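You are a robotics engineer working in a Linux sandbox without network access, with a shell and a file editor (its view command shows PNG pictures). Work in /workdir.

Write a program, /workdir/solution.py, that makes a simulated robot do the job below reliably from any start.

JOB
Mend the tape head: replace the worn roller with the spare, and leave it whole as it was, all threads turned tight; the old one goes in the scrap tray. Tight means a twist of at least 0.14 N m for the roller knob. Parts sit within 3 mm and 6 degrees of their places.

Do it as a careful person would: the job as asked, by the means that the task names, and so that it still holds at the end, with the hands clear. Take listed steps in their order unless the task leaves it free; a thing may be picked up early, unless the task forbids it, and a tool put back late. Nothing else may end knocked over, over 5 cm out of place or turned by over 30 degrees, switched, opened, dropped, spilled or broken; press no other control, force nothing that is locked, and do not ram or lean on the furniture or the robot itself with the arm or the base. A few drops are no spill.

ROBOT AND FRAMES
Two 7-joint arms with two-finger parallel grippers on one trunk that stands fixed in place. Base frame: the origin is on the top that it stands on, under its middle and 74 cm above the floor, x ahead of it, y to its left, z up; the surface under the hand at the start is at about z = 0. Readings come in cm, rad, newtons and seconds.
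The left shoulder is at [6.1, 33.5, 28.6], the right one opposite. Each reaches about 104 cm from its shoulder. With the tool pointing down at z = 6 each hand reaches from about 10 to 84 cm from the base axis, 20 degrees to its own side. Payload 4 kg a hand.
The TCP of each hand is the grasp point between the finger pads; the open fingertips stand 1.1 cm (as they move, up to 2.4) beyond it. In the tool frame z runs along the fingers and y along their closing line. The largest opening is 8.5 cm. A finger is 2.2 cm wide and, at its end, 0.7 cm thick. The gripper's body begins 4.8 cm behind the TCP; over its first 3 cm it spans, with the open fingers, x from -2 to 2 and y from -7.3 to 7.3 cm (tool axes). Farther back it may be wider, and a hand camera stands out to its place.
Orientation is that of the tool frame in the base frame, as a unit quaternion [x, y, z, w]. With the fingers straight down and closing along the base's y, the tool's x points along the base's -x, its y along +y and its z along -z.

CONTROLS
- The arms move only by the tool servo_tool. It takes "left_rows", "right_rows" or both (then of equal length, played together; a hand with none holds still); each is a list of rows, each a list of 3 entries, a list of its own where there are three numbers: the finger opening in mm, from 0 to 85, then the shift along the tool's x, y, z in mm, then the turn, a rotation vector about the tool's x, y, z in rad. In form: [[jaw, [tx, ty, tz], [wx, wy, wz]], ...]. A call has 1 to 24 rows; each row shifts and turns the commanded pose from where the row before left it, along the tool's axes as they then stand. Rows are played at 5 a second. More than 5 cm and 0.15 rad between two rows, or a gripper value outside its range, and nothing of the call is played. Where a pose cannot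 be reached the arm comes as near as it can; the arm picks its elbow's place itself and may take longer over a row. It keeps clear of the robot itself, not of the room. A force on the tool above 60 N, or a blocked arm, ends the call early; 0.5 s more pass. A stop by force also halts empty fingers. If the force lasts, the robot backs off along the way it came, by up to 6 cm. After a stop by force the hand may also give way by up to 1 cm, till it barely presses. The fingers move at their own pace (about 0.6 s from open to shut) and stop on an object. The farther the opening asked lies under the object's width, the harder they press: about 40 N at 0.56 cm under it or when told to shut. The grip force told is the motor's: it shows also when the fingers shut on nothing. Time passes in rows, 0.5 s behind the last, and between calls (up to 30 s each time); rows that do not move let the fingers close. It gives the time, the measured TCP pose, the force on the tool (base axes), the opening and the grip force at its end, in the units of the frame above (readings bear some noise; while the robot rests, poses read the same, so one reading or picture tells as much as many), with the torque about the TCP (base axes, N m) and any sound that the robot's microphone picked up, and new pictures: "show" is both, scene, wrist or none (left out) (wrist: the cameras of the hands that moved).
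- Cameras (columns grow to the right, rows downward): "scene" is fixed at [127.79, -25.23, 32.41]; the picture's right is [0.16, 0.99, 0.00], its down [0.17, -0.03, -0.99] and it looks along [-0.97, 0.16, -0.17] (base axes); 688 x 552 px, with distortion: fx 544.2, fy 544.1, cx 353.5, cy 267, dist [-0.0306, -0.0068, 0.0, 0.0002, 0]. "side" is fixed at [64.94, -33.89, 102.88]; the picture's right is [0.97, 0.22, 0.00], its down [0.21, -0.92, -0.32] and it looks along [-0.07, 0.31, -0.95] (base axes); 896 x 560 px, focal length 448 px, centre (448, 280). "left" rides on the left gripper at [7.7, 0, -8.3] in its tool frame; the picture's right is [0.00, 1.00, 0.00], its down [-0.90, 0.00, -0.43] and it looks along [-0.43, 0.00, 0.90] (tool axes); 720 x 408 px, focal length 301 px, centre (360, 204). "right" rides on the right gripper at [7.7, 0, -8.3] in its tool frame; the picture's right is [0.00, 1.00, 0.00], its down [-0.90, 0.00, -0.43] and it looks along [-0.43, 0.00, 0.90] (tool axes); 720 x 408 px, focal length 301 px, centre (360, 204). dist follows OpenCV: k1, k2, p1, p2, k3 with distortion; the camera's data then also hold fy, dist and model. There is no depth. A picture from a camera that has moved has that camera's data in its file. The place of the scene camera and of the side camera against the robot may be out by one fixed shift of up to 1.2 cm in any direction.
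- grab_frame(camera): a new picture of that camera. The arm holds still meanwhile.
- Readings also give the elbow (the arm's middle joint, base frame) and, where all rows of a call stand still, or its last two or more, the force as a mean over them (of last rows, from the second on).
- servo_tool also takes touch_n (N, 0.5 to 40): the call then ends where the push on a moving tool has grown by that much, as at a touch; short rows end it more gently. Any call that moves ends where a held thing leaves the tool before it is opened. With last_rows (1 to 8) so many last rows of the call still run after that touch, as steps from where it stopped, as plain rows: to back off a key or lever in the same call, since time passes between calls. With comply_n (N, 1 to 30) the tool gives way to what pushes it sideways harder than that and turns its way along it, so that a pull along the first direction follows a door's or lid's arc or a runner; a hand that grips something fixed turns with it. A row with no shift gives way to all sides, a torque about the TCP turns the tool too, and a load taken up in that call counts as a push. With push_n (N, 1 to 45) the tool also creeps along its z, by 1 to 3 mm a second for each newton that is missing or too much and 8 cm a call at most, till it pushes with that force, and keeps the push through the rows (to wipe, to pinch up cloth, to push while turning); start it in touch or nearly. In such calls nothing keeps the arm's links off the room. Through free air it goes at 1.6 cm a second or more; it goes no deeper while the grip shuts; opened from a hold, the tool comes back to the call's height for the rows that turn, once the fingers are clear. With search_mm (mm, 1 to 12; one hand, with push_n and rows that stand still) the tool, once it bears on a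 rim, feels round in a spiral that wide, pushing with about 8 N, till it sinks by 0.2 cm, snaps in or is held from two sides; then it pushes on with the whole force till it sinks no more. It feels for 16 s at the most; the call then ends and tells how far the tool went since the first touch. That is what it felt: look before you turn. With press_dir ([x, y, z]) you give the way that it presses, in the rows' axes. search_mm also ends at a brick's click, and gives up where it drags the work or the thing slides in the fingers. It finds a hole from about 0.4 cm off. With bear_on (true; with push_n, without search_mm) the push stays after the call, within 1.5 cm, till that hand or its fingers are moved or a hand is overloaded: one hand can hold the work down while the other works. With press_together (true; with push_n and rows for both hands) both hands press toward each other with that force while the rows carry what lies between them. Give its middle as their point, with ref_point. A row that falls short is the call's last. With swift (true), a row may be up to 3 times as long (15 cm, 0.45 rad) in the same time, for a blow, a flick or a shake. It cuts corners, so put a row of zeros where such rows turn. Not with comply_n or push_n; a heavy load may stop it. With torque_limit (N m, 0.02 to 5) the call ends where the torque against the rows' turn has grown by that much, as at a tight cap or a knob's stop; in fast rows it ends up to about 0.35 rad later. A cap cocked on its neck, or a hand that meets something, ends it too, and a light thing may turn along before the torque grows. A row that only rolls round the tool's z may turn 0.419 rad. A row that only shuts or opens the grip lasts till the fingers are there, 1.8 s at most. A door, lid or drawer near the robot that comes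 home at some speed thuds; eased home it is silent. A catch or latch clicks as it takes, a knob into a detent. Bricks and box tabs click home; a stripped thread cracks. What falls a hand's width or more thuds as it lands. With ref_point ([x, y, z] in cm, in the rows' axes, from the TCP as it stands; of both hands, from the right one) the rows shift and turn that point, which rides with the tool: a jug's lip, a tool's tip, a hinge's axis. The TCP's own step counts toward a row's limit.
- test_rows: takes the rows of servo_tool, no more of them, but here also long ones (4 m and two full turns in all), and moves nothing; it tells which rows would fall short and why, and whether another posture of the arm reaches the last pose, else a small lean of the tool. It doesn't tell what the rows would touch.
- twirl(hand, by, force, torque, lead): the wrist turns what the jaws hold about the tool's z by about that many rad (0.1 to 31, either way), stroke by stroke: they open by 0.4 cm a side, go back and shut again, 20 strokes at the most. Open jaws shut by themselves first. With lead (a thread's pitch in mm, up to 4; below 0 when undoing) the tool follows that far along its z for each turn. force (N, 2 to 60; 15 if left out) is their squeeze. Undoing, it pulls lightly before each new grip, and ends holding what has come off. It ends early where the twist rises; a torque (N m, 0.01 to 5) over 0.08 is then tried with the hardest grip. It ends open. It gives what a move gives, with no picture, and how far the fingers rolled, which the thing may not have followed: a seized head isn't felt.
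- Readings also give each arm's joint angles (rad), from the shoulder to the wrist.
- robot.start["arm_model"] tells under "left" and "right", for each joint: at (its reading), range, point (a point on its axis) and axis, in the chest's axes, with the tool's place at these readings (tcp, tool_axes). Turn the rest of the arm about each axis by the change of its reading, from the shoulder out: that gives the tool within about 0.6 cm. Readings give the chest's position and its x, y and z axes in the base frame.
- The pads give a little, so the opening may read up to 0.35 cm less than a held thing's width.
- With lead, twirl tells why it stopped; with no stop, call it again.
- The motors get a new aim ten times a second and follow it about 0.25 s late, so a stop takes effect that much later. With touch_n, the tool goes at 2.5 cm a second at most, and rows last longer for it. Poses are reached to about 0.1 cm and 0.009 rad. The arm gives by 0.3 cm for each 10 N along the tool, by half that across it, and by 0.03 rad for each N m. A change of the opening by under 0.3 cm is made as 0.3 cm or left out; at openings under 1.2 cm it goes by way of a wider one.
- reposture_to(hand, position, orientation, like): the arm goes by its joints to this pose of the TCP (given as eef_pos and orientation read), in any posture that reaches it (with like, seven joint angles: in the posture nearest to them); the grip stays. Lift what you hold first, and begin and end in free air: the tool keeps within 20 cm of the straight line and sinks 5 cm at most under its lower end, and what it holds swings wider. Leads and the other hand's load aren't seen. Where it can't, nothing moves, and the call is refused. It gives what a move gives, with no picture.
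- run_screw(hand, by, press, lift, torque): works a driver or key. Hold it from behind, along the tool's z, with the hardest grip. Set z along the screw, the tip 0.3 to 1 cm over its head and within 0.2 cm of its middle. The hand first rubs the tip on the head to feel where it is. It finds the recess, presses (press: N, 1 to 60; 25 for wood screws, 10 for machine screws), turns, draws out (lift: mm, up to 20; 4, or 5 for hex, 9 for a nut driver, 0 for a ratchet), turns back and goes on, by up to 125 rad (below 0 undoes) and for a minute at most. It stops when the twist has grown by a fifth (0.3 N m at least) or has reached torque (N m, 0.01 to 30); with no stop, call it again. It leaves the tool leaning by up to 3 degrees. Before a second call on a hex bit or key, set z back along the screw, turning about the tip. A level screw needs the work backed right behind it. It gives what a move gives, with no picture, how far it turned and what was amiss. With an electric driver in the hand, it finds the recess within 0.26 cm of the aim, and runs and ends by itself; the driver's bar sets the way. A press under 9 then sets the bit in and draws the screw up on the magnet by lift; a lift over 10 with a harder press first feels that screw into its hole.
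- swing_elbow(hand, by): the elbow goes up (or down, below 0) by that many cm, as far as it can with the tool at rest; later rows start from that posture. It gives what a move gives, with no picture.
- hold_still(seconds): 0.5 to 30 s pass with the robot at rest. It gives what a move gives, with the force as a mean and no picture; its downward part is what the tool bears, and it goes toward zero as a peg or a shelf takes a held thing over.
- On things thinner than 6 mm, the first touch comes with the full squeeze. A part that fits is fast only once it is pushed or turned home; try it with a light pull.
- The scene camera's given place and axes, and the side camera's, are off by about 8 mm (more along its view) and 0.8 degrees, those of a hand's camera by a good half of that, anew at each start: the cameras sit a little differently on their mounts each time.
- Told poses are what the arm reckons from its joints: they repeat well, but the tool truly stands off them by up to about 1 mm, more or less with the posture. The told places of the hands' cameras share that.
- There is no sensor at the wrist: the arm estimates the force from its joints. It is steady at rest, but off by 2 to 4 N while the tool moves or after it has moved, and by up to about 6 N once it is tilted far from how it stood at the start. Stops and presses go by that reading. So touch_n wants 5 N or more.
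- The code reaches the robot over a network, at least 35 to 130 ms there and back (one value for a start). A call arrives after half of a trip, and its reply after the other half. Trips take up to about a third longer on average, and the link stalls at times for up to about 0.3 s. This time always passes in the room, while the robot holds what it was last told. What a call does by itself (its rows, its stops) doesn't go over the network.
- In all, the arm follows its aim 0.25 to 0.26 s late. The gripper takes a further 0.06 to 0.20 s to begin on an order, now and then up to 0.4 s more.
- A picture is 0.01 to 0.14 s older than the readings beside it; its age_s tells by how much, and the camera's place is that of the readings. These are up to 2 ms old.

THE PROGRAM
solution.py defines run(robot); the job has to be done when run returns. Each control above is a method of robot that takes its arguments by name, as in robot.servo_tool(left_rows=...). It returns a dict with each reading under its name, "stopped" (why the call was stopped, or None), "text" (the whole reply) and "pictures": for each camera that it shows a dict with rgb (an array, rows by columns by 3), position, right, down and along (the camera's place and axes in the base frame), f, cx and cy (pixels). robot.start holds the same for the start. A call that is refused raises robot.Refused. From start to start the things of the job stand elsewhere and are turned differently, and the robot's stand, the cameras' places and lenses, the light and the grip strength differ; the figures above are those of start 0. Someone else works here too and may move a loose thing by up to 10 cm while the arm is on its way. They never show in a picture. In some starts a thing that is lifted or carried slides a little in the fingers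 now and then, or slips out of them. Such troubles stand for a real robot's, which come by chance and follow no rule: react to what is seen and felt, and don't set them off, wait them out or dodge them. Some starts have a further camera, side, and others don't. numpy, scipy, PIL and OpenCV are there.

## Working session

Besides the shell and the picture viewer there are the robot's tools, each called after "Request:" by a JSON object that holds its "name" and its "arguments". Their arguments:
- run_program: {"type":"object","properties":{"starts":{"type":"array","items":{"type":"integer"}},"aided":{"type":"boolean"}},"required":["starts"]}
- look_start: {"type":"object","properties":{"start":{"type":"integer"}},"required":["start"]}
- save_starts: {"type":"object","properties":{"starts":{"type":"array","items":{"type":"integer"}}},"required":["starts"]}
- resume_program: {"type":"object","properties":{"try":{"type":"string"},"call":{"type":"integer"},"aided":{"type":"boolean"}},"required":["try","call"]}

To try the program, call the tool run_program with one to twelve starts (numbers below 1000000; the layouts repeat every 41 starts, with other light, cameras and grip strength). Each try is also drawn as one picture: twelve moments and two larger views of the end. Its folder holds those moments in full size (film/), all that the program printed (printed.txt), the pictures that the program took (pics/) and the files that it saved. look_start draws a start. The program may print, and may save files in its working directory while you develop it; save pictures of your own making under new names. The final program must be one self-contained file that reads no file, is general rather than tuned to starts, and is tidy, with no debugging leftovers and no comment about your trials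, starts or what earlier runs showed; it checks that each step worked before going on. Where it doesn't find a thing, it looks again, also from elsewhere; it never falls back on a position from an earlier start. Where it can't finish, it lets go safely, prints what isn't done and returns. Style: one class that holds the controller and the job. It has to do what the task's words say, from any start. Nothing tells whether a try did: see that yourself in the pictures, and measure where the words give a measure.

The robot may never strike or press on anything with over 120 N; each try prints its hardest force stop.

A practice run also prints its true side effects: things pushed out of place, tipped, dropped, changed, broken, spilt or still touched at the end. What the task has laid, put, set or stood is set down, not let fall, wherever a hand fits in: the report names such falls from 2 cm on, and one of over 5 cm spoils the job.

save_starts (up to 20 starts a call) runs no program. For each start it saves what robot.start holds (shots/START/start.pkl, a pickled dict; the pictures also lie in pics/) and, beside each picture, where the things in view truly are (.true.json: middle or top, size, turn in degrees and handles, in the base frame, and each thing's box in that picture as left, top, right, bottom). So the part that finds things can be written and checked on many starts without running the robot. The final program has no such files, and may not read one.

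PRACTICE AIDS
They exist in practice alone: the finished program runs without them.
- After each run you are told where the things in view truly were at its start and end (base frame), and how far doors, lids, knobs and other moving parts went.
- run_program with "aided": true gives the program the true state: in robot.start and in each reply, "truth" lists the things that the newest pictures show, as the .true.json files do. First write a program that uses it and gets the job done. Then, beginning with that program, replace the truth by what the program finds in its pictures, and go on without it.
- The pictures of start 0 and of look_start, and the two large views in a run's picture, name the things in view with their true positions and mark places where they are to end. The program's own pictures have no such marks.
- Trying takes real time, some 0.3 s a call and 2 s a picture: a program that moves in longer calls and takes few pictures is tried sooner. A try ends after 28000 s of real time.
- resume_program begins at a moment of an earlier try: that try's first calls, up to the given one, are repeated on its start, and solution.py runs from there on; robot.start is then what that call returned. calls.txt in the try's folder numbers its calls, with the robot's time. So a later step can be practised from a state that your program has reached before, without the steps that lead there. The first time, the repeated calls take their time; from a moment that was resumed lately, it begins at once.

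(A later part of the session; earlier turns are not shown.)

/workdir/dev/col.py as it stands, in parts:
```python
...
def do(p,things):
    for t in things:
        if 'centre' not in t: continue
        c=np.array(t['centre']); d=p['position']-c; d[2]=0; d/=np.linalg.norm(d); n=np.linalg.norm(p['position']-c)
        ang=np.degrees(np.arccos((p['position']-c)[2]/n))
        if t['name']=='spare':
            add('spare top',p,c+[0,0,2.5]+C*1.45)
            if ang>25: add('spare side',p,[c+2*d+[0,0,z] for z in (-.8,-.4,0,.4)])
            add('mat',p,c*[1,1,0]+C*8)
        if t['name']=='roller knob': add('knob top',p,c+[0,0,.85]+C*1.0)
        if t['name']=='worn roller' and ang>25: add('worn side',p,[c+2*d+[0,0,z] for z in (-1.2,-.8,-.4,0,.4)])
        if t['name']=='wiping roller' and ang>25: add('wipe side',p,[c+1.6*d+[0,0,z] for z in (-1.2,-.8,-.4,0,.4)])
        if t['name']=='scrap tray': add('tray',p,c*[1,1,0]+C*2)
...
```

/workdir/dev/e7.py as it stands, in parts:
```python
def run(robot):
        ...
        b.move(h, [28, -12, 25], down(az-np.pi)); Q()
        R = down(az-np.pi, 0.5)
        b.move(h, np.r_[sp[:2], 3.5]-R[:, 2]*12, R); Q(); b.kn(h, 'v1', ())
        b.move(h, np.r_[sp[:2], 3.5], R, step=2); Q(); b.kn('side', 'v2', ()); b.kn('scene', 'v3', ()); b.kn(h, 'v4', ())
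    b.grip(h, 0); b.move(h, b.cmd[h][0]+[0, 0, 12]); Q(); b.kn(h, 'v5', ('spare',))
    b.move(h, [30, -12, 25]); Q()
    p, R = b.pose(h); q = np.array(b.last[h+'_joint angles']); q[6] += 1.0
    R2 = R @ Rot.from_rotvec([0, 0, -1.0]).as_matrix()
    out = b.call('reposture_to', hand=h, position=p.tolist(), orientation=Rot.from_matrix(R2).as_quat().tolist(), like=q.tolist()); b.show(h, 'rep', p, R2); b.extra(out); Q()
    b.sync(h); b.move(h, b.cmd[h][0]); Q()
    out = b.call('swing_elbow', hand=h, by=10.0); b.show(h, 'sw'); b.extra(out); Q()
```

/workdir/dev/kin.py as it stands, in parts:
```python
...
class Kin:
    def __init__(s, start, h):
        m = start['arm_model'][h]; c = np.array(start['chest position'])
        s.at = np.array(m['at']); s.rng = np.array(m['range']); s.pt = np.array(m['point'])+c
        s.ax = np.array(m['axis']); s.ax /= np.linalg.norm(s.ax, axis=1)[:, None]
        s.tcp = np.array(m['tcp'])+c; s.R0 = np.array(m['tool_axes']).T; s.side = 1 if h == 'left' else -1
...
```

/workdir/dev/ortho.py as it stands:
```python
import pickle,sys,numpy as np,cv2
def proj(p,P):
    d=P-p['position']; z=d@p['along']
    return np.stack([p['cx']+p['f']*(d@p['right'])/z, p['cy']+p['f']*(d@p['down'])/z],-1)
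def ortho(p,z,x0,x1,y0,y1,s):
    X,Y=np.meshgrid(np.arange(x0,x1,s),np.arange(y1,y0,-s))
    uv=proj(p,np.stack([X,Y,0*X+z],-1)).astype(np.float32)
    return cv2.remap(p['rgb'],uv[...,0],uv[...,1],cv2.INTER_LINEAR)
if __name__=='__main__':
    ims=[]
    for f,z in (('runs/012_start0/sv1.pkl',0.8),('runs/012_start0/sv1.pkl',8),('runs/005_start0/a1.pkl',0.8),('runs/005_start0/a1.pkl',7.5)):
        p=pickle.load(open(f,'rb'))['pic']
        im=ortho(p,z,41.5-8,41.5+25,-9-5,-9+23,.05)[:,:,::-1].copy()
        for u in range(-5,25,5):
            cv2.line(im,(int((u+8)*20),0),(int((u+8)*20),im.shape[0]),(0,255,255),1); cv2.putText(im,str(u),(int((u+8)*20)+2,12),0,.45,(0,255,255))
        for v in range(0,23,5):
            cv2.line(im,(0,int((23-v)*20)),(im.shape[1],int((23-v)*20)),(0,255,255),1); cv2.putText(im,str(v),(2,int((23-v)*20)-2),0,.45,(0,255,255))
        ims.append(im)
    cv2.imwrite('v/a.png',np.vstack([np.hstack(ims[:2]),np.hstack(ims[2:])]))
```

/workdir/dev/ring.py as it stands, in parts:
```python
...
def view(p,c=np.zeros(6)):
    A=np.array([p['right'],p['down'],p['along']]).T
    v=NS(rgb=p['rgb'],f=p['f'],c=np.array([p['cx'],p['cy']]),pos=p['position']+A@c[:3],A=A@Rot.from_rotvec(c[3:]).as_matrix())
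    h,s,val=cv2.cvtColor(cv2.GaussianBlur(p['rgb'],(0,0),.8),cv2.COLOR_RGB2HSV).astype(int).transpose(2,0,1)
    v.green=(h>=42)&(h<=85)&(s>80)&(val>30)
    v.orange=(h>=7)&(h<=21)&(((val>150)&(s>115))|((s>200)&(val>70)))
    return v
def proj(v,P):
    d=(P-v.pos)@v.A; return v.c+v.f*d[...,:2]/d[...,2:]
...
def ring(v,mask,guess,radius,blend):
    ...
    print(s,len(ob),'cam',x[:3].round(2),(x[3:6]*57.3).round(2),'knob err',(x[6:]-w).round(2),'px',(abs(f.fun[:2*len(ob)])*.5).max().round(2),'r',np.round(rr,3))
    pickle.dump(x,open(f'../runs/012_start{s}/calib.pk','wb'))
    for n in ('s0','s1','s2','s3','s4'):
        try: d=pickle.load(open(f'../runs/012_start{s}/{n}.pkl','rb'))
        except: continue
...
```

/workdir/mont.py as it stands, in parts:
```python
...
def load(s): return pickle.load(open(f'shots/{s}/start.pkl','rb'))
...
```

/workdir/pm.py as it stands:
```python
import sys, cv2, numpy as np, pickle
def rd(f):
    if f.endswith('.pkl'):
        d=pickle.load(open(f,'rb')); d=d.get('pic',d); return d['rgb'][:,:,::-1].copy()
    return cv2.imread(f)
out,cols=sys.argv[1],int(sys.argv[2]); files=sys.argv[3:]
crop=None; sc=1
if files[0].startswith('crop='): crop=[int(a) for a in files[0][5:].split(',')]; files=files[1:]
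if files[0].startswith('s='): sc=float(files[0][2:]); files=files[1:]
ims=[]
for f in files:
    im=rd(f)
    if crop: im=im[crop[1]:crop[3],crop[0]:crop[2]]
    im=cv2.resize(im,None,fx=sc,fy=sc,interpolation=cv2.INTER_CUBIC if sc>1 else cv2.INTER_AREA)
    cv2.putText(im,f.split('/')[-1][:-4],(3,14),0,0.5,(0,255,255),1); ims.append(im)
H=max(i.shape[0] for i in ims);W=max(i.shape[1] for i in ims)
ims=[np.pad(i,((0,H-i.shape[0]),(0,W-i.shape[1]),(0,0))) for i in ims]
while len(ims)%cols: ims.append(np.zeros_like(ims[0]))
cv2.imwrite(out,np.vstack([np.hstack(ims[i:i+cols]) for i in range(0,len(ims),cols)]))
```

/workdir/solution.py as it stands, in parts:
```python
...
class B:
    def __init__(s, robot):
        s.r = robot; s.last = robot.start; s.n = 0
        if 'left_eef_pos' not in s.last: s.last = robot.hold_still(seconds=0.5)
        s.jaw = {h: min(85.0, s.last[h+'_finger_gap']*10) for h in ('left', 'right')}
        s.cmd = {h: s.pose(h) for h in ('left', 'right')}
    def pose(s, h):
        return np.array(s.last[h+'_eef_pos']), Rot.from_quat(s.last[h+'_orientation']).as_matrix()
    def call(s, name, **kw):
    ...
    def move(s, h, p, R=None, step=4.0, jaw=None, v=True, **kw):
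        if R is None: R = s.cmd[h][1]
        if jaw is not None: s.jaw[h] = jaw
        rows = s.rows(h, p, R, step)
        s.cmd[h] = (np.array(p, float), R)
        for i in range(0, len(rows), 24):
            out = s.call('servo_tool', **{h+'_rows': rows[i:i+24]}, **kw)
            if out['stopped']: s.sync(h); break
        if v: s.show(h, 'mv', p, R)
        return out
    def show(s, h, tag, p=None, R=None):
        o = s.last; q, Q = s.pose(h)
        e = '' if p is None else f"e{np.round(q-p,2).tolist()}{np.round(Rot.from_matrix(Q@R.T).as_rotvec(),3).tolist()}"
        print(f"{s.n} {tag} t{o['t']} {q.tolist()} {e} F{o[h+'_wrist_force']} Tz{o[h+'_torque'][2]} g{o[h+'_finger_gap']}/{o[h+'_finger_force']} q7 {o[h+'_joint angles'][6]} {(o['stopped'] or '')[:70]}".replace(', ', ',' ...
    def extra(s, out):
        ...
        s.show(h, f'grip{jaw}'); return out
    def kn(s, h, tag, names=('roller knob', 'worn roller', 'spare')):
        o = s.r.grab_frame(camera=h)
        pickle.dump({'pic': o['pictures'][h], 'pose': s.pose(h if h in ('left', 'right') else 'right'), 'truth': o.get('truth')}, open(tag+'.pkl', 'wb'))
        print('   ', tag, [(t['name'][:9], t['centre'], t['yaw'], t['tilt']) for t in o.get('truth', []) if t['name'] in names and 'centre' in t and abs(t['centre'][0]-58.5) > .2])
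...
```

```bash
cd /workdir && python3 pm.py v/a.png 4 crop=200,120,520,408 s=1.1 runs/012_start{38,41,37,21,4,27,2,1}/s2.pkl runs/012_start{37,45,0}/s{3,4}.pkl; for s in 38 41 37 21 4 27 2 1 0 45; do echo $s; grep -E "in (spare|worn)" runs/012_start$s/printed.txt | head -7 | tr '\n' ';'; echo; done
```

```text
38
  in worn r w1 [-0.0, -0.1, -1.0] 0 g 4.0;  in worn r w2 [0.6, 0.2, -3.1] 0 g 4.0;  in worn r w3 [0.8, 0.1, -3.2] 1 g 4.03;  in spare s2 [0.1, -0.2, -1.0] 9 g 4.0;  in spare s3 [0.1, -0.2, -1.1] 9 g 4.0;  in spare s4 [0.1, -0.2, -1.0] 9 g 4.0;  in spare None [0.1, -0.2, -1.1] 9 g 4.0;
41
  in worn r w1 [-0.1, 0.0, -1.0] 0 g 4.0;  in worn r w2 [0.3, 0.3, -3.0] 0 g 3.88;  in worn r w3 [0.6, 0.2, -3.2] 1 g 3.92;  in spare s2 [-0.0, -0.2, -0.8] 9 g 3.88;  in spare s3 [0.0, -0.2, -0.8] 9 g 3.88;  in spare s4 [-0.1, -0.1, -0.8] 9 g 3.88;  in spare None [-0.0, -0.2, -0.8] 9 g 3.88;
37
  in worn r w1 [-0.1, 0.1, -1.1] 0 g 3.96;  in worn r w2 [0.2, 0.2, -2.2] 0 g 3.88;  in worn r w3 [0.5, 0.2, -2.5] 1 g 3.96;  in spare s2 [-0.2, -0.2, -1.8] 1 g 4.48;  in spare s3 [-0.1, -0.4, -2.0] 13 g 3.96;  in spare s4 [-0.1, -0.5, -2.1] 13 g 3.92;  in spare None [-0.2, -0.5, -2.0] 13 g 3.92;
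21
  in worn r w1 [0.0, -0.1, -1.0] 0 g 4.0;  in worn r w2 [0.3, 0.2, -1.9] 1 g 4.0;  in worn r w3 [1.6, 0.7, -2.9] 1 g 3.8;  in spare s2 [0.0, -0.1, -0.8] 5 g 3.95;  in spare s3 [0.1, -0.2, -0.9] 5 g 3.95;  in spare s4 [0.1, -0.1, -0.9] 5 g 3.95;  in spare None [0.1, -0.1, -0.8] 5 g 3.95;
4
  in worn r w1 [-0.0, 0.0, -1.0] 0 g 3.96;  in worn r w2 [0.0, 0.1, -7.9] 0 g 0.0;  in worn r w3 [19.0, -6.3, -10.7] 0 g 0.0;  in spare s2 [0.0, 0.0, -1.0] 0 g 3.96;  in spare s3 [0.1, 0.1, -1.0] 0 g 3.96;  in spare s4 [0.0, -0.0, -1.0] 0 g 3.96;  in spare None [0.1, -0.0, -0.9] 0 g 3.96;
27
  in worn r w1 [0.0, -0.1, -1.0] 0 g 4.01;  in worn r w2 [0.1, 0.1, -1.7] 1 g 4.01;  in worn r w3 [9.0, 1.1, -6.3] 0 g 0.0;  in spare s2 [0.0, 0.0, -0.9] 0 g 3.91;  in spare s3 [-0.0, 0.0, -1.0] 0 g 3.91;  in spare s4 [0.0, -0.1, -0.9] 0 g 3.91;  in spare None [-0.0, -0.0, -0.9] 0 g 3.91;
2
  in worn r w1 [0.0, 0.1, -1.0] 0 g 3.97;  in worn r w2 [0.2, 0.1, -1.4] 1 g 3.97;  in worn r w3 [0.8, 0.4, -1.8] 1 g 3.97;  in spare s2 [0.0, -0.1, -1.1] 3 g 4.0;  in spare s3 [0.0, -0.1, -1.1] 3 g 4.0;  in spare s4 [-0.0, -0.1, -1.1] 3 g 4.0;  in spare None [0.0, -0.1, -1.1] 3 g 4.0;
1
  in worn r w1 [0.0, 0.0, -1.0] 0 g 4.0;  in worn r w2 [0.1, 0.1, -1.6] 0 g 4.0;  in worn r w3 [1.1, 0.5, -2.4] 2 g 3.91;  in spare s2 [0.0, -0.0, -1.0] 3 g 4.0;  in spare s3 [0.0, 0.0, -0.9] 3 g 4.0;  in spare s4 [0.1, -0.1, -1.0] 3 g 4.0;  in spare None [0.1, -0.0, -0.9] 3 g 4.0;
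0
  in worn r w1 [0.0, -0.1, -1.0] 0 g 3.95;  in worn r w2 [0.0, 0.0, -1.1] 0 g 3.95;  in worn r w3 [0.3, 0.1, -1.4] 2 g 3.91;  in spare s2 [7.5, -0.8, -1.2] 0 g 0.0;  in spare s3 [7.7, -0.8, -12.8] 0 g 0.0;  in spare s4 [25.9, -13.1, -12.5] 0 g 0.0;  in spare None [51.6, -26.0, -11.1] 0 g 0.0;
45
  in worn r w1 [-0.0, 0.1, -1.0] 0 g 3.96;  in worn r w2 [-0.0, -0.0, -7.7] 0 g 1.56;  in worn r w3 [18.9, -6.4, -10.8] 0 g 0.0;  in spare s2 [-0.1, -0.0, -1.0] 0 g 3.96;  in spare s3 [0.0, -0.0, -4.0] 2 g 3.87;  in spare s4 [1.9, -1.2, -4.9] 77 g 0.0;  in spare None [5.1, -4.7, -11.5] 0 g 0.0;
```

View /workdir/v/a.png

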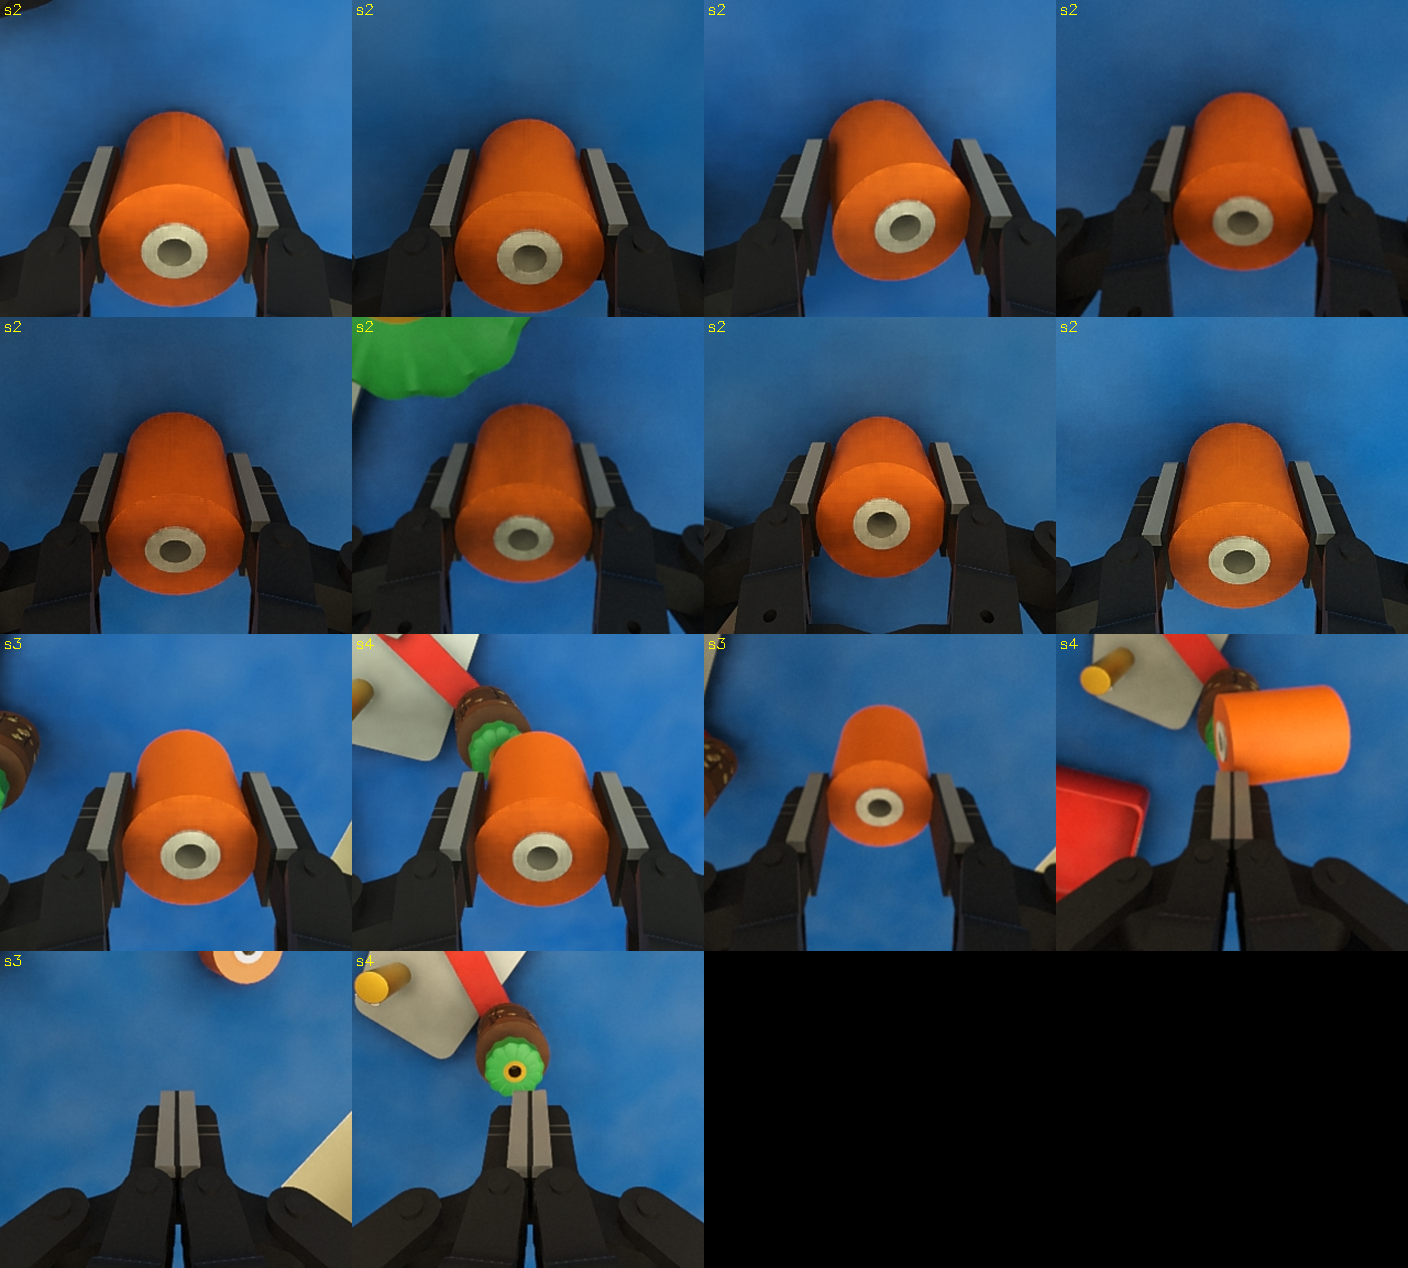

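```bash
cd /workdir/dev && cat > ring2.py <<'E'
from ring import *
def frame(a): return Rot.from_rotvec([-a[1],a[0],0]).as_matrix()
def edge3(v,centre,F,radius,blend,reach,ang):
    sp=np.c_[np.cos(ang),np.sin(ang),0*ang]@F.T; st=radius+np.linspace(-reach,reach,41)
    uv=proj(v,centre+sp[:,None]*st[:,None]).astype(np.float32)
    prof=cv2.remap(v.rgb.astype(np.float32)@np.float32(blend),uv[...,0],uv[...,1],cv2.INTER_CUBIC)
    fall=-gaussian_filter1d(prof,2,axis=1,order=1,mode='nearest')
    w=np.clip(fall-.6*fall.max(1,keepdims=True),1e-9,None)
    return centre+sp*((w@st)/w.sum(1))[:,None]-v.pos
def fit(v,mask,guess,radius,blend,foot):
    r=ring(v,mask,guess,radius,blend)
    if not r: return None
    x=np.r_[v.pos+(r[0]-v.pos)*radius/r[1],0,0]
    az=np.arctan2(*(v.pos-x[:3])[1::-1])
    circ=[(0,radius,blend,.25,np.linspace(0,2*np.pi,60,endpoint=False))]
    for it in range(4):
        if it==2 and foot: circ.append((5,2.0,(1,0,-1),.5,az+np.linspace(-.9,.9,30)))
        F=frame(x[3:]); rays=[edge3(v,x[:3]-F[:,2]*c[0],F,*c[1:]) for c in circ]
        def res(x):
            n=frame(x[3:])[:,2]; out=[]
            for c,d in zip(circ,rays):
                m=x[:3]-n*c[0]-v.pos; out.append(np.linalg.norm(d*(m@n/(d@n))[:,None]-m,axis=1)-c[1])
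            return np.concatenate(out)
        f=least_squares(res,x,loss='cauchy',f_scale=.02); x=f.x
    return x,np.median(abs(f.fun))
np.set_printoptions(suppress=True)
for s in (0,1,2,4,21,27,37,38,41,45):
    x=pickle.load(open(f'../runs/012_start{s}/calib.pk','rb'))
    d=pickle.load(open(f'../runs/012_start{s}/s1.pkl','rb')); c=np.array([t for t in d['truth'] if t['name']=='spare'][0]['centre'])+[0,0,2.5]
    v=view(d['pic'],x[:6]); m,R,_=ring(v,v.orange,c,.87,SB); off=m-c
    for n in ('s2','s3','s4'):
        d=pickle.load(open(f'../runs/012_start{s}/{n}.pkl','rb'))
        t=[t for t in d['truth'] if t['name']=='spare']
        if not t or d['gap']<3: continue
        c=np.array(t[0]['centre']); v=view(d['pic'],x[:6]); o=[]
        for foot in (0,1):
            r=fit(v,v.orange,d['pose'][0]+[0,0,1.5],R,SB,foot)
            if r: o.append(f"{(r[0][:3]-frame(r[0][3:5])[:,2]*2.5-c-off).round(2)} {(r[0][3:]*57.3).round(1)} {r[1]:.3f}")
        print(s,n,t[0]['tilt'],' | '.join(o))
E
python3 ring2.py
```

```text
1 s2 3 [ 0.01 -0.12 -0.05] [-0.7  3.5] 0.006 | [ 0.04 -0.08 -0.02] [-0.9  2.9] 0.005
1 s3 3 [-0.04 -0.15 -0.08] [0.3 4.1] 0.008 | [ 0.04 -0.08 -0.03] [-0.8  3.1] 0.005
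1 s4 3 [-0.04 -0.12 -0.04] [-0.4  3.6] 0.006 | [ 0.01 -0.07 -0.01] [-1.   2.9] 0.005
2 s2 3 [-0.08  0.03 -0.03] [0.2 3.7] 0.005 | [0.02 0.08 0.04] [-1.  3.] 0.004
2 s3 3 [-0.08 -0.   -0.08] [0.1 3.7] 0.005 | [ 0.01  0.05 -0.01] [-1.   3.2] 0.004
2 s4 3 [-0.05 -0.01 -0.06] [0.  3.9] 0.005 | [0.03 0.05 0.  ] [-1.1  3.2] 0.005
4 s2 0 [-0.07 -0.08 -0.07] [2.1 1.3] 0.009 | [ 0.05 -0.01  0.02] [1.6 0.7] 0.006
4 s3 0 [-0.03 -0.06 -0.11] [1.5 0.9] 0.006 | [ 0.   -0.03 -0.08] [1.2 0.5] 0.005
4 s4 0 [-0.01  0.02 -0.05] [2.5 1.1] 0.009 | [0.1  0.08 0.03] [1.7 0.6] 0.006
21 s2 5 [-0.14 -0.15 -0.2 ] [-0.9  6. ] 0.007 | [-0.02 -0.05 -0.11] [-2.2  5. ] 0.005
21 s3 5 [-0.25 -0.1  -0.14] [-0.8  6. ] 0.007 | [-0.13 -0.01 -0.05] [-2.1  5. ] 0.005
21 s4 5 [-0.23 -0.17 -0.15] [-0.7  6.3] 0.006 | [-0.1  -0.05 -0.05] [-2.   4.9] 0.007
27 s2 0 [-0.1  -0.07 -0.12] [0.7 1.3] 0.005 | [-0.01  0.01 -0.05] [0.1 0.2] 0.006
27 s3 0 [-0.09 -0.1  -0.05] [0.6 1.2] 0.006 | [-0.02 -0.04  0.  ] [0.1 0.1] 0.004
27 s4 0 [-0.14 -0.03 -0.08] [0.6 1. ] 0.005 | [-0.06  0.04 -0.02] [0.  0.1] 0.005
37 s2 1 [-0.18  0.04 -0.03] [0.4 1.3] 0.004 | [-0.11  0.07  0.02] [-0.6  1.2] 0.005
37 s3 13 [-0.07  0.02 -0.1 ] [-6.3 11. ] 0.003 | [-0.04  0.03 -0.08] [-6.6 10.9] 0.003
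37 s4 13 [-0.17  0.07 -0.09] [-5.3 11.3] 0.004 | [-0.07  0.14 -0.01] [-6.5 10.8] 0.005
38 s2 9 [-0.11 -0.02 -0.02] [-2.6  8.7] 0.004 | [-0.03  0.02  0.03] [-3.5  8.2] 0.005
38 s3 9 [-0.12 -0.05  0.01] [-2.3  8.7] 0.004 | [-0.03 -0.    0.07] [-3.4  8.3] 0.004
38 s4 9 [-0.14 -0.04 -0.05] [-2.6  9.1] 0.004 | [-0.06  0.02  0.  ] [-3.5  8.6] 0.004
41 s2 9 [-0.05  0.07 -0.05] [-4.5  7.4] 0.005 | [ 0.01  0.1  -0.  ] [-5.4  7.5] 0.005
41 s3 9 [-0.1   0.03 -0.05] [-4.4  7.9] 0.005 | [-0.02  0.08  0.01] [-5.4  7.5] 0.004
41 s4 9 [-0.01 -0.02 -0.03] [-4.2  8.1] 0.006 | [0.08 0.07 0.04] [-5.4  7.4] 0.005
45 s2 0 [-0.14 -0.04 -0.14] [1.7 1.3] 0.008 | [ 0.05  0.06 -0.02] [0.  0.1] 0.008
45 s3 2 [-0.13 -0.03 -0.14] [-1.1  1. ] 0.002 | [-0.05  0.02 -0.07] [-1.9  0.5] 0.004
```

```bash
cd /workdir
python3 - <<'E'
import pickle,glob,numpy as np,cv2,sys
sys.path.insert(0,'dev')
from ortho import proj
out=[]
for f in sorted(glob.glob('runs/00[56]*/*.pkl')+glob.glob('runs/012*/[sa]*.pkl')):
    d=pickle.load(open(f,'rb')); p=d['pic']
    for t in d.get('truth') or []:
        if t['name']=='roller knob' and 'centre' in t:
            c=np.array(t['centre']); v=p['position']-c; n=np.linalg.norm(v); ang=np.degrees(np.arccos(v[2]/n)); uv=proj(p,c)
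            h,w=p['rgb'].shape[:2]
            if 50<uv[0]<w-50 and 50<uv[1]<h-50 and n<24 and ang>40: out.append((ang-n*.5,f,uv,p,c,ang))
out.sort(key=lambda o:-o[0]); ims=[]
for o in out[:12]:
    u,v=o[2].astype(int); im=cv2.resize(o[3]['rgb'][v-50:v+50,u-50:u+50,::-1],None,fx=3.4,fy=3.4,interpolation=cv2.INTER_CUBIC); cv2.putText(im,f'{o[1][5:]} {o[5]:.0f} z{o[4][2]}',(2,12),0,.45,(0,255,255)); ims.append(im)
while len(ims)%4: ims.append(ims[0]*0)
cv2.imwrite('v/a.png',np.vstack([np.hstack(ims[i:i+4]) for i in range(0,len(ims),4)]))
E
```

```text
(no output)
```

View /workdir/v/a.png

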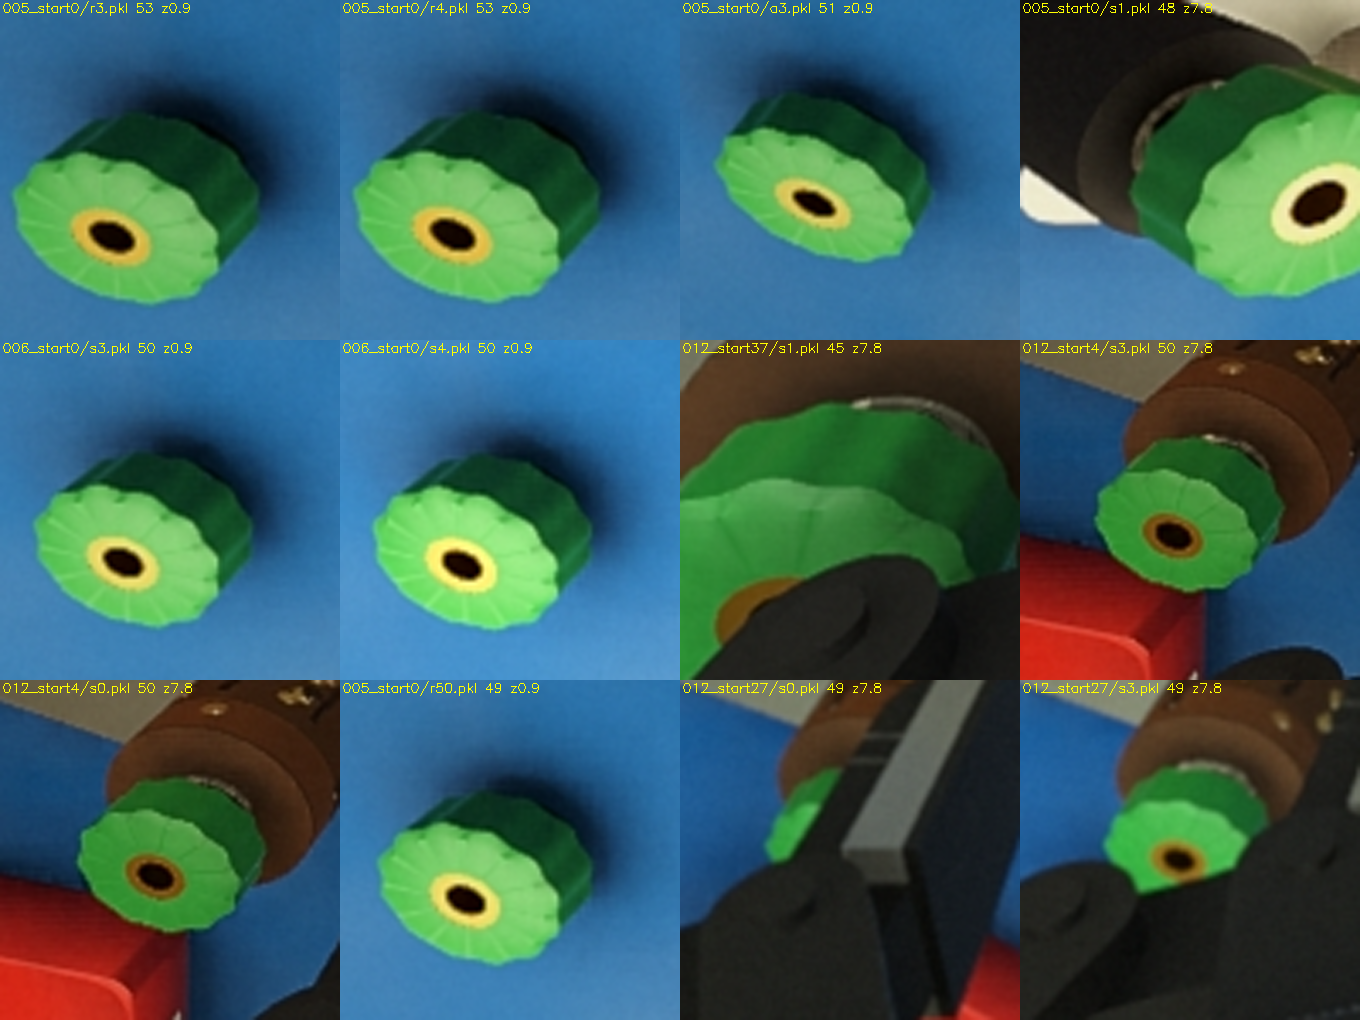

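```bash
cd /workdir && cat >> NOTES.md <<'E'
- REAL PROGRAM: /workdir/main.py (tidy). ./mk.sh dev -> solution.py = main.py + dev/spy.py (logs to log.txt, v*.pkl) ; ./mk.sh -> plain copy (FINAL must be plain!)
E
cat > main.py <<'E'
"""Mends a tape head: the worn roller goes to the scrap tray and the spare takes its place.

Lengths are in cm and angles in rad. Everything is found with the hand cameras.
"""
from itertools import permutations
from types import SimpleNamespace

import cv2
import numpy as np
from scipy.ndimage import gaussian_filter1d
from scipy.optimize import least_squares
from scipy.spatial.transform import Rotation

UP = np.array([0.0, 0.0, 1.0])
AROUND = np.linspace(0, 2 * np.pi, 48, endpoint=False)

# The loose parts. A part's pose is the centre of its top and its axis. "grip" is the TCP's height
# over the top, "ring" the radius of the bright ring on the top, "blend" the mix of red, green and
# blue in which that ring stands out, "outline" its circles as (depth under the top, radius).
ROLLER = dict(width=4.0, length=5.0, grip=-1.5, ring=0.875, blend=(0, 0, 1), outline=((0, 2.0), (5.0, 2.0)))
PARTS = {
    "knob": SimpleNamespace(width=2.85, length=1.7, grip=0.9, ring=0.56, blend=(1, -0.5, 0),
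                            outline=((0, 1.0), (0.15, 1.42), (1.15, 1.42), (1.7, 0.8))),
    "spare": SimpleNamespace(**ROLLER),
    "worn roller": SimpleNamespace(**ROLLER),
}
TRAY_LENGTH, TRAY_WIDTH, TRAY_RIM, TRAY_FLOOR = 15.0, 11.0, 3.0, 0.4
LEAFLET_HEIGHT = 27.0

# The tape head, from the worn roller's axle: x toward the wiping roller, y toward the plate.
ROLLER_SPACING = 17.0
SEAT, STUD_TOP, KNOB_TOP = 1.8, 7.7, 8.6
PITCH_MM = 1.0
TIGHT = 0.14
RED_ARMS = ((2.3, 4.6, 1.8), (14.7, 4.6, 1.8))
HUB = (8.5, 11.8, 8.0)
# Obstacles are upright cylinders: (x, y, radius, height).
HEAD_BODY = ((17, 0, 1.6, 8.6), (-1, 7.8, 0.8, 7.5), (18, 7.8, 0.8, 7.5), (8.5, 13.5, 4.7, 9.3),
             (3.6, 7.3, 1.2, 2.6), (13.4, 7.3, 1.2, 2.6), (0.3, 0.6, 1.5, 1.8), (1.8, 3.6, 1.6, 1.8),
             (15.2, 3.6, 1.6, 1.8), (-0.5, 6, 4.5, 0.8), (5.5, 6, 4, 0.8), (11.5, 6, 4, 0.8),
             (17.5, 6, 4.5, 0.8))
TRUNK = ((6, 33, 5.5, 35), (6, -33, 5.5, 35), (0, 0, 5, 10), (3.5, 0, 3, 10), (-4, 0, 3, 100))

# The arm. Fingers and hand are spheres (x, y, z, radius) in the tool frame; a finger's y counts
# from its pad.
UPPER_ARM, FOREARM, WRIST = 42.1, 31.4, 31.0
FINGER = ((0.55, 0.35, 1.5, 0.6), (-0.55, 0.35, 1.5, 0.6), (0.5, 0.6, 0.0, 0.8), (-0.5, 0.6, 0.0, 0.8),
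          (0, 1.3, -1.8, 1.5), (0, 2.1, -4.0, 1.8))
HAND = ((0, 4.6, -6.8, 2.0), (0, -4.6, -6.8, 2.0), (0, 0, -7, 2.3), (0, 0, -11.5, 4.0), (7.2, 0, -10, 2.8),
        (0, 0, -17, 4.7), (0, 0, -24, 4.7), (0, 0, -31, 5.0))
TURNS = np.linspace(-2.2, 2.2, 45)
LEANS = np.linspace(-0.7, 1.4, 22)
OPEN_MM = 85.0

# Places to look from: (reach from the shoulder, bearing toward the other arm, lean).
LOOKOUTS = ((36, 0.75, -0.1), (41, 0.28, 0.0), (41, 0.28, 0.7), (55, 0.5, 0.7))
HIGH, HOVER = 42.0, 14.0
CELLS = np.stack(np.meshgrid(np.arange(-15.0, 125), np.arange(-70.0, 70), indexing="ij"), -1)


class TapeHeadRepair:
    """The controller and the job. A step that goes wrong raises RuntimeError and is tried again."""

    def __init__(self, robot):
        self.robot = robot
        self.reading = robot.start
        self.hand = "right"
        self.jaw = OPEN_MM
        self.held = None
        self.mount_error = {"left": np.zeros(6), "right": np.zeros(6)}
        self.ring_radius = {name: part.ring for name, part in PARTS.items()}
        self.places = {}
        self.fixtures = list(TRUNK)
        self.mat = self.axle = self.wiper = self.tray = None

    # ---------------------------------------------------------------- the job

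    def run(self):
        steps = (("find the tape head, the spare and the tray", self.survey),
                 ("measure the tape head", self.measure_head),
                 ("unscrew the knob", self.unscrew_knob),
                 ("set the knob aside", self.park_knob),
                 ("put the worn roller in the tray", self.scrap_worn_roller),
                 ("fit the spare", self.fit_spare),
                 ("screw the knob tight", self.fit_knob))
        for index, (_, step) in enumerate(steps):
            if not self.attempt(step):
                print("Not done: " + "; ".join(text for text, _ in steps[index:]) + ".")
                break
        else:
            print("The tape head is mended.")
        self.attempt(self.withdraw)

    def attempt(self, step, tries=6):
        for number in range(tries):
            try:
                if number:
                    self.back_off()
                step()
                return True
            except (RuntimeError, self.robot.Refused) as trouble:
                print(f"{step.__name__}: {trouble}")
        return False

    def survey(self):
        """Looks the table over with both hands and picks the one that will do the work."""
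        hands = ("left", "right")
        for self.hand in hands:
            self.move(self.level(self.pose()[0], HIGH))
        for self.hand in hands:
            self.unfold()
        views = []
        for turn in (0.0, 0.8, -0.8):
            for self.hand in hands:
                views += self.scan((turn,))
                self.travel(self.lookout(38, -0.95), 0.0, 0.0)
            head, self.tray = self.find_head(views), self.find_tray(views)
            spares = [place for view in views for place in self.sightings(view, "spare")]
            if head and self.tray and spares:
                break
        else:
            raise RuntimeError("not everything is in view")
        self.axle, self.wiper = head
        self.places["spare"] = max(spares, key=lambda a: sum(np.linalg.norm(a - b) < 3 for b in spares))
        self.map_table(views)
        behind = self.on_head((ROLLER_SPACING / 2, 30, 0))
        self.hand = min(hands, key=lambda hand: np.linalg.norm(self.places["spare"] - self.shoulder(hand))
                        - np.linalg.norm(behind - self.shoulder(hand)))

    def measure_head(self):
        """Finds the axle, and how the camera really sits on the hand, from several views of the knob."""
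        sights = []
        for turn, height, shift in ((0, 21, 0), (1.5, 17, 3), (1.5, 12.5, 0), (0, 12.5, 0),
                                    (-1.5, 12.5, 0), (-1.5, 17, -3)):
            self.travel(self.level(self.axle + shift, height), turn, 0.0)
            view = self.look()
            ring = self.find_ring([view], "knob", self.level(self.axle, KNOB_TOP))
            if ring:
                sights.append((view, self.project(view, ring.top)))
                self.axle = self.level(self.cast(view, sights[-1][1], KNOB_TOP), 0)
        if len(sights) < 4:
            raise RuntimeError("the knob is not seen well")

        def misfit(x):
            errors = [self.project(self.mounted(view, x[:6]), x[6:]) - pixel for view, pixel in sights]
            return np.r_[np.ravel(errors) / 0.5, x[:3] / 0.4, x[3:6] / 0.008, (x[8] - KNOB_TOP) / 0.05]

        fit = least_squares(misfit, np.r_[np.zeros(6), self.level(self.axle, KNOB_TOP)], loss="soft_l1")
        if np.abs(fit.fun[:2 * len(sights)]).mean() > 2:
            raise RuntimeError("the views of the knob disagree")
        self.mount_error[self.hand], self.axle = fit.x[:6], self.level(fit.x[6:], 0)
        self.hover(self.wiper)
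        view = self.look()
        ring = self.find_ring([view], "knob", self.level(self.wiper, KNOB_TOP))
        if not ring:
            raise RuntimeError("the wiping roller is not seen")
        self.wiper = self.level(self.cast(view, self.project(view, ring.top), KNOB_TOP), 0)
        self.fixtures += [(*self.on_head((x, y, 0))[:2], radius, top) for x, y, radius, top in HEAD_BODY]
        self.places["knob"] = self.places["worn roller"] = self.axle

    def unscrew_knob(self):
        for _ in range(6):
            self.straddle_knob()
            self.act("twirl", hand=self.hand, by=-13.0, lead=-PITCH_MM)
            if self.gap() < PARTS["knob"].width + 0.4:
                break
        else:
            raise RuntimeError("the knob does not come off")
        self.squeeze("knob")
        tcp = self.pose()[0]
        if self.move(tcp + 2.5 * UP, step=0.3, touch_n=10) and self.grips("knob"):
            raise RuntimeError("the knob is still on its thread")
        self.carry("knob", self.pose()[0] - 0.5 * UP, UP)

    def park_knob(self):
        if not self.holding():
            if np.linalg.norm((self.locate("knob").top - self.axle)[:2]) > 8:
                return
            self.pick("knob")
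        self.set_aside(self.axle)
        self.locate("knob")

    def scrap_worn_roller(self):
        name = "worn roller"
        if not self.holding():
            if self.places[name] is self.axle:
                self.pull_worn_roller()
            elif self.in_tray(self.locate(name)):
                return
            else:
                self.pick(name)
        self.locate_tray()
        self.put_down(self.tray.centre, TRAY_FLOOR, LEANS)
        if not self.in_tray(self.locate(name)):
            raise RuntimeError("the worn roller is not in the tray")

    def pull_worn_roller(self):
        """Draws the roller off its axle, with a lean of the hand that also reaches into the tray."""
        name, part = "worn roller", PARTS["worn roller"]
        top = self.level(self.axle, SEAT + part.length)
        place = top + part.grip * UP
        lean = self.stance(self.level(self.tray.centre, place[2])).lean
        stance = self.stance(place, self.opening(name), lean=lean, axle=False)
        self.reach(stance, self.opening(name))
        self.squeeze(name)
        if not self.grips(name):
            raise RuntimeError("the worn roller is not in the fingers")
        if self.move(place + 1.5 * UP, step=0.3, touch_n=12) and self.grips(name):
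            raise RuntimeError("the worn roller is stuck")
        self.carry(name, top + self.pose()[0] - place, UP)
        self.move(place + 8 * UP, step=0.8)

    def fit_spare(self):
        name, part = "spare", PARTS["spare"]
        if not self.holding() and self.seated(self.locate(name)):
            return
        self.fetch(name, 0.55)
        stance = self.stance(self.level(self.axle, SEAT + part.length + part.grip), self.opening(name),
                             lean=self.upright_lean(), axle=False, load=False)
        self.travel(stance.place + 9 * UP, stance.turn, stance.lean)
        self.align(STUD_TOP + 0.6)
        self.lower_to(SEAT - 0.3, 6)
        if self.load_pose()[0][2] - part.length > STUD_TOP - 1.5:
            self.play([0.0] * 3, push_n=6, search_mm=5, press_dir=(-UP @ self.pose()[1]).tolist())
            self.lower_to(SEAT - 0.3, 6)
        if self.load_pose()[0][2] - part.length > SEAT + 0.4:
            self.lower_to(SEAT - 0.3, 14, comply_n=4)
        self.measure_load()
        if self.load_pose()[0][2] - part.length > SEAT + 1.5:
            raise RuntimeError("the spare does not go on the axle")
        self.release()
        if not self.seated(self.locate(name)):
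            raise RuntimeError("the spare is not seated")

    def fit_knob(self):
        if self.holding() or not self.on_axle(self.locate("knob")):
            self.start_thread()
        for _ in range(6):
            self.straddle_knob()
            if self.act("twirl", hand=self.hand, by=13.0, lead=PITCH_MM, torque=0.3):
                break
        twist = self.snug_knob()
        knob = self.locate("knob")
        if not self.on_axle(knob) or knob.top[2] > KNOB_TOP + 0.2:
            raise RuntimeError("the knob is not down on its seat")
        if twist < 1.5 * TIGHT:
            raise RuntimeError("the knob is not tight")
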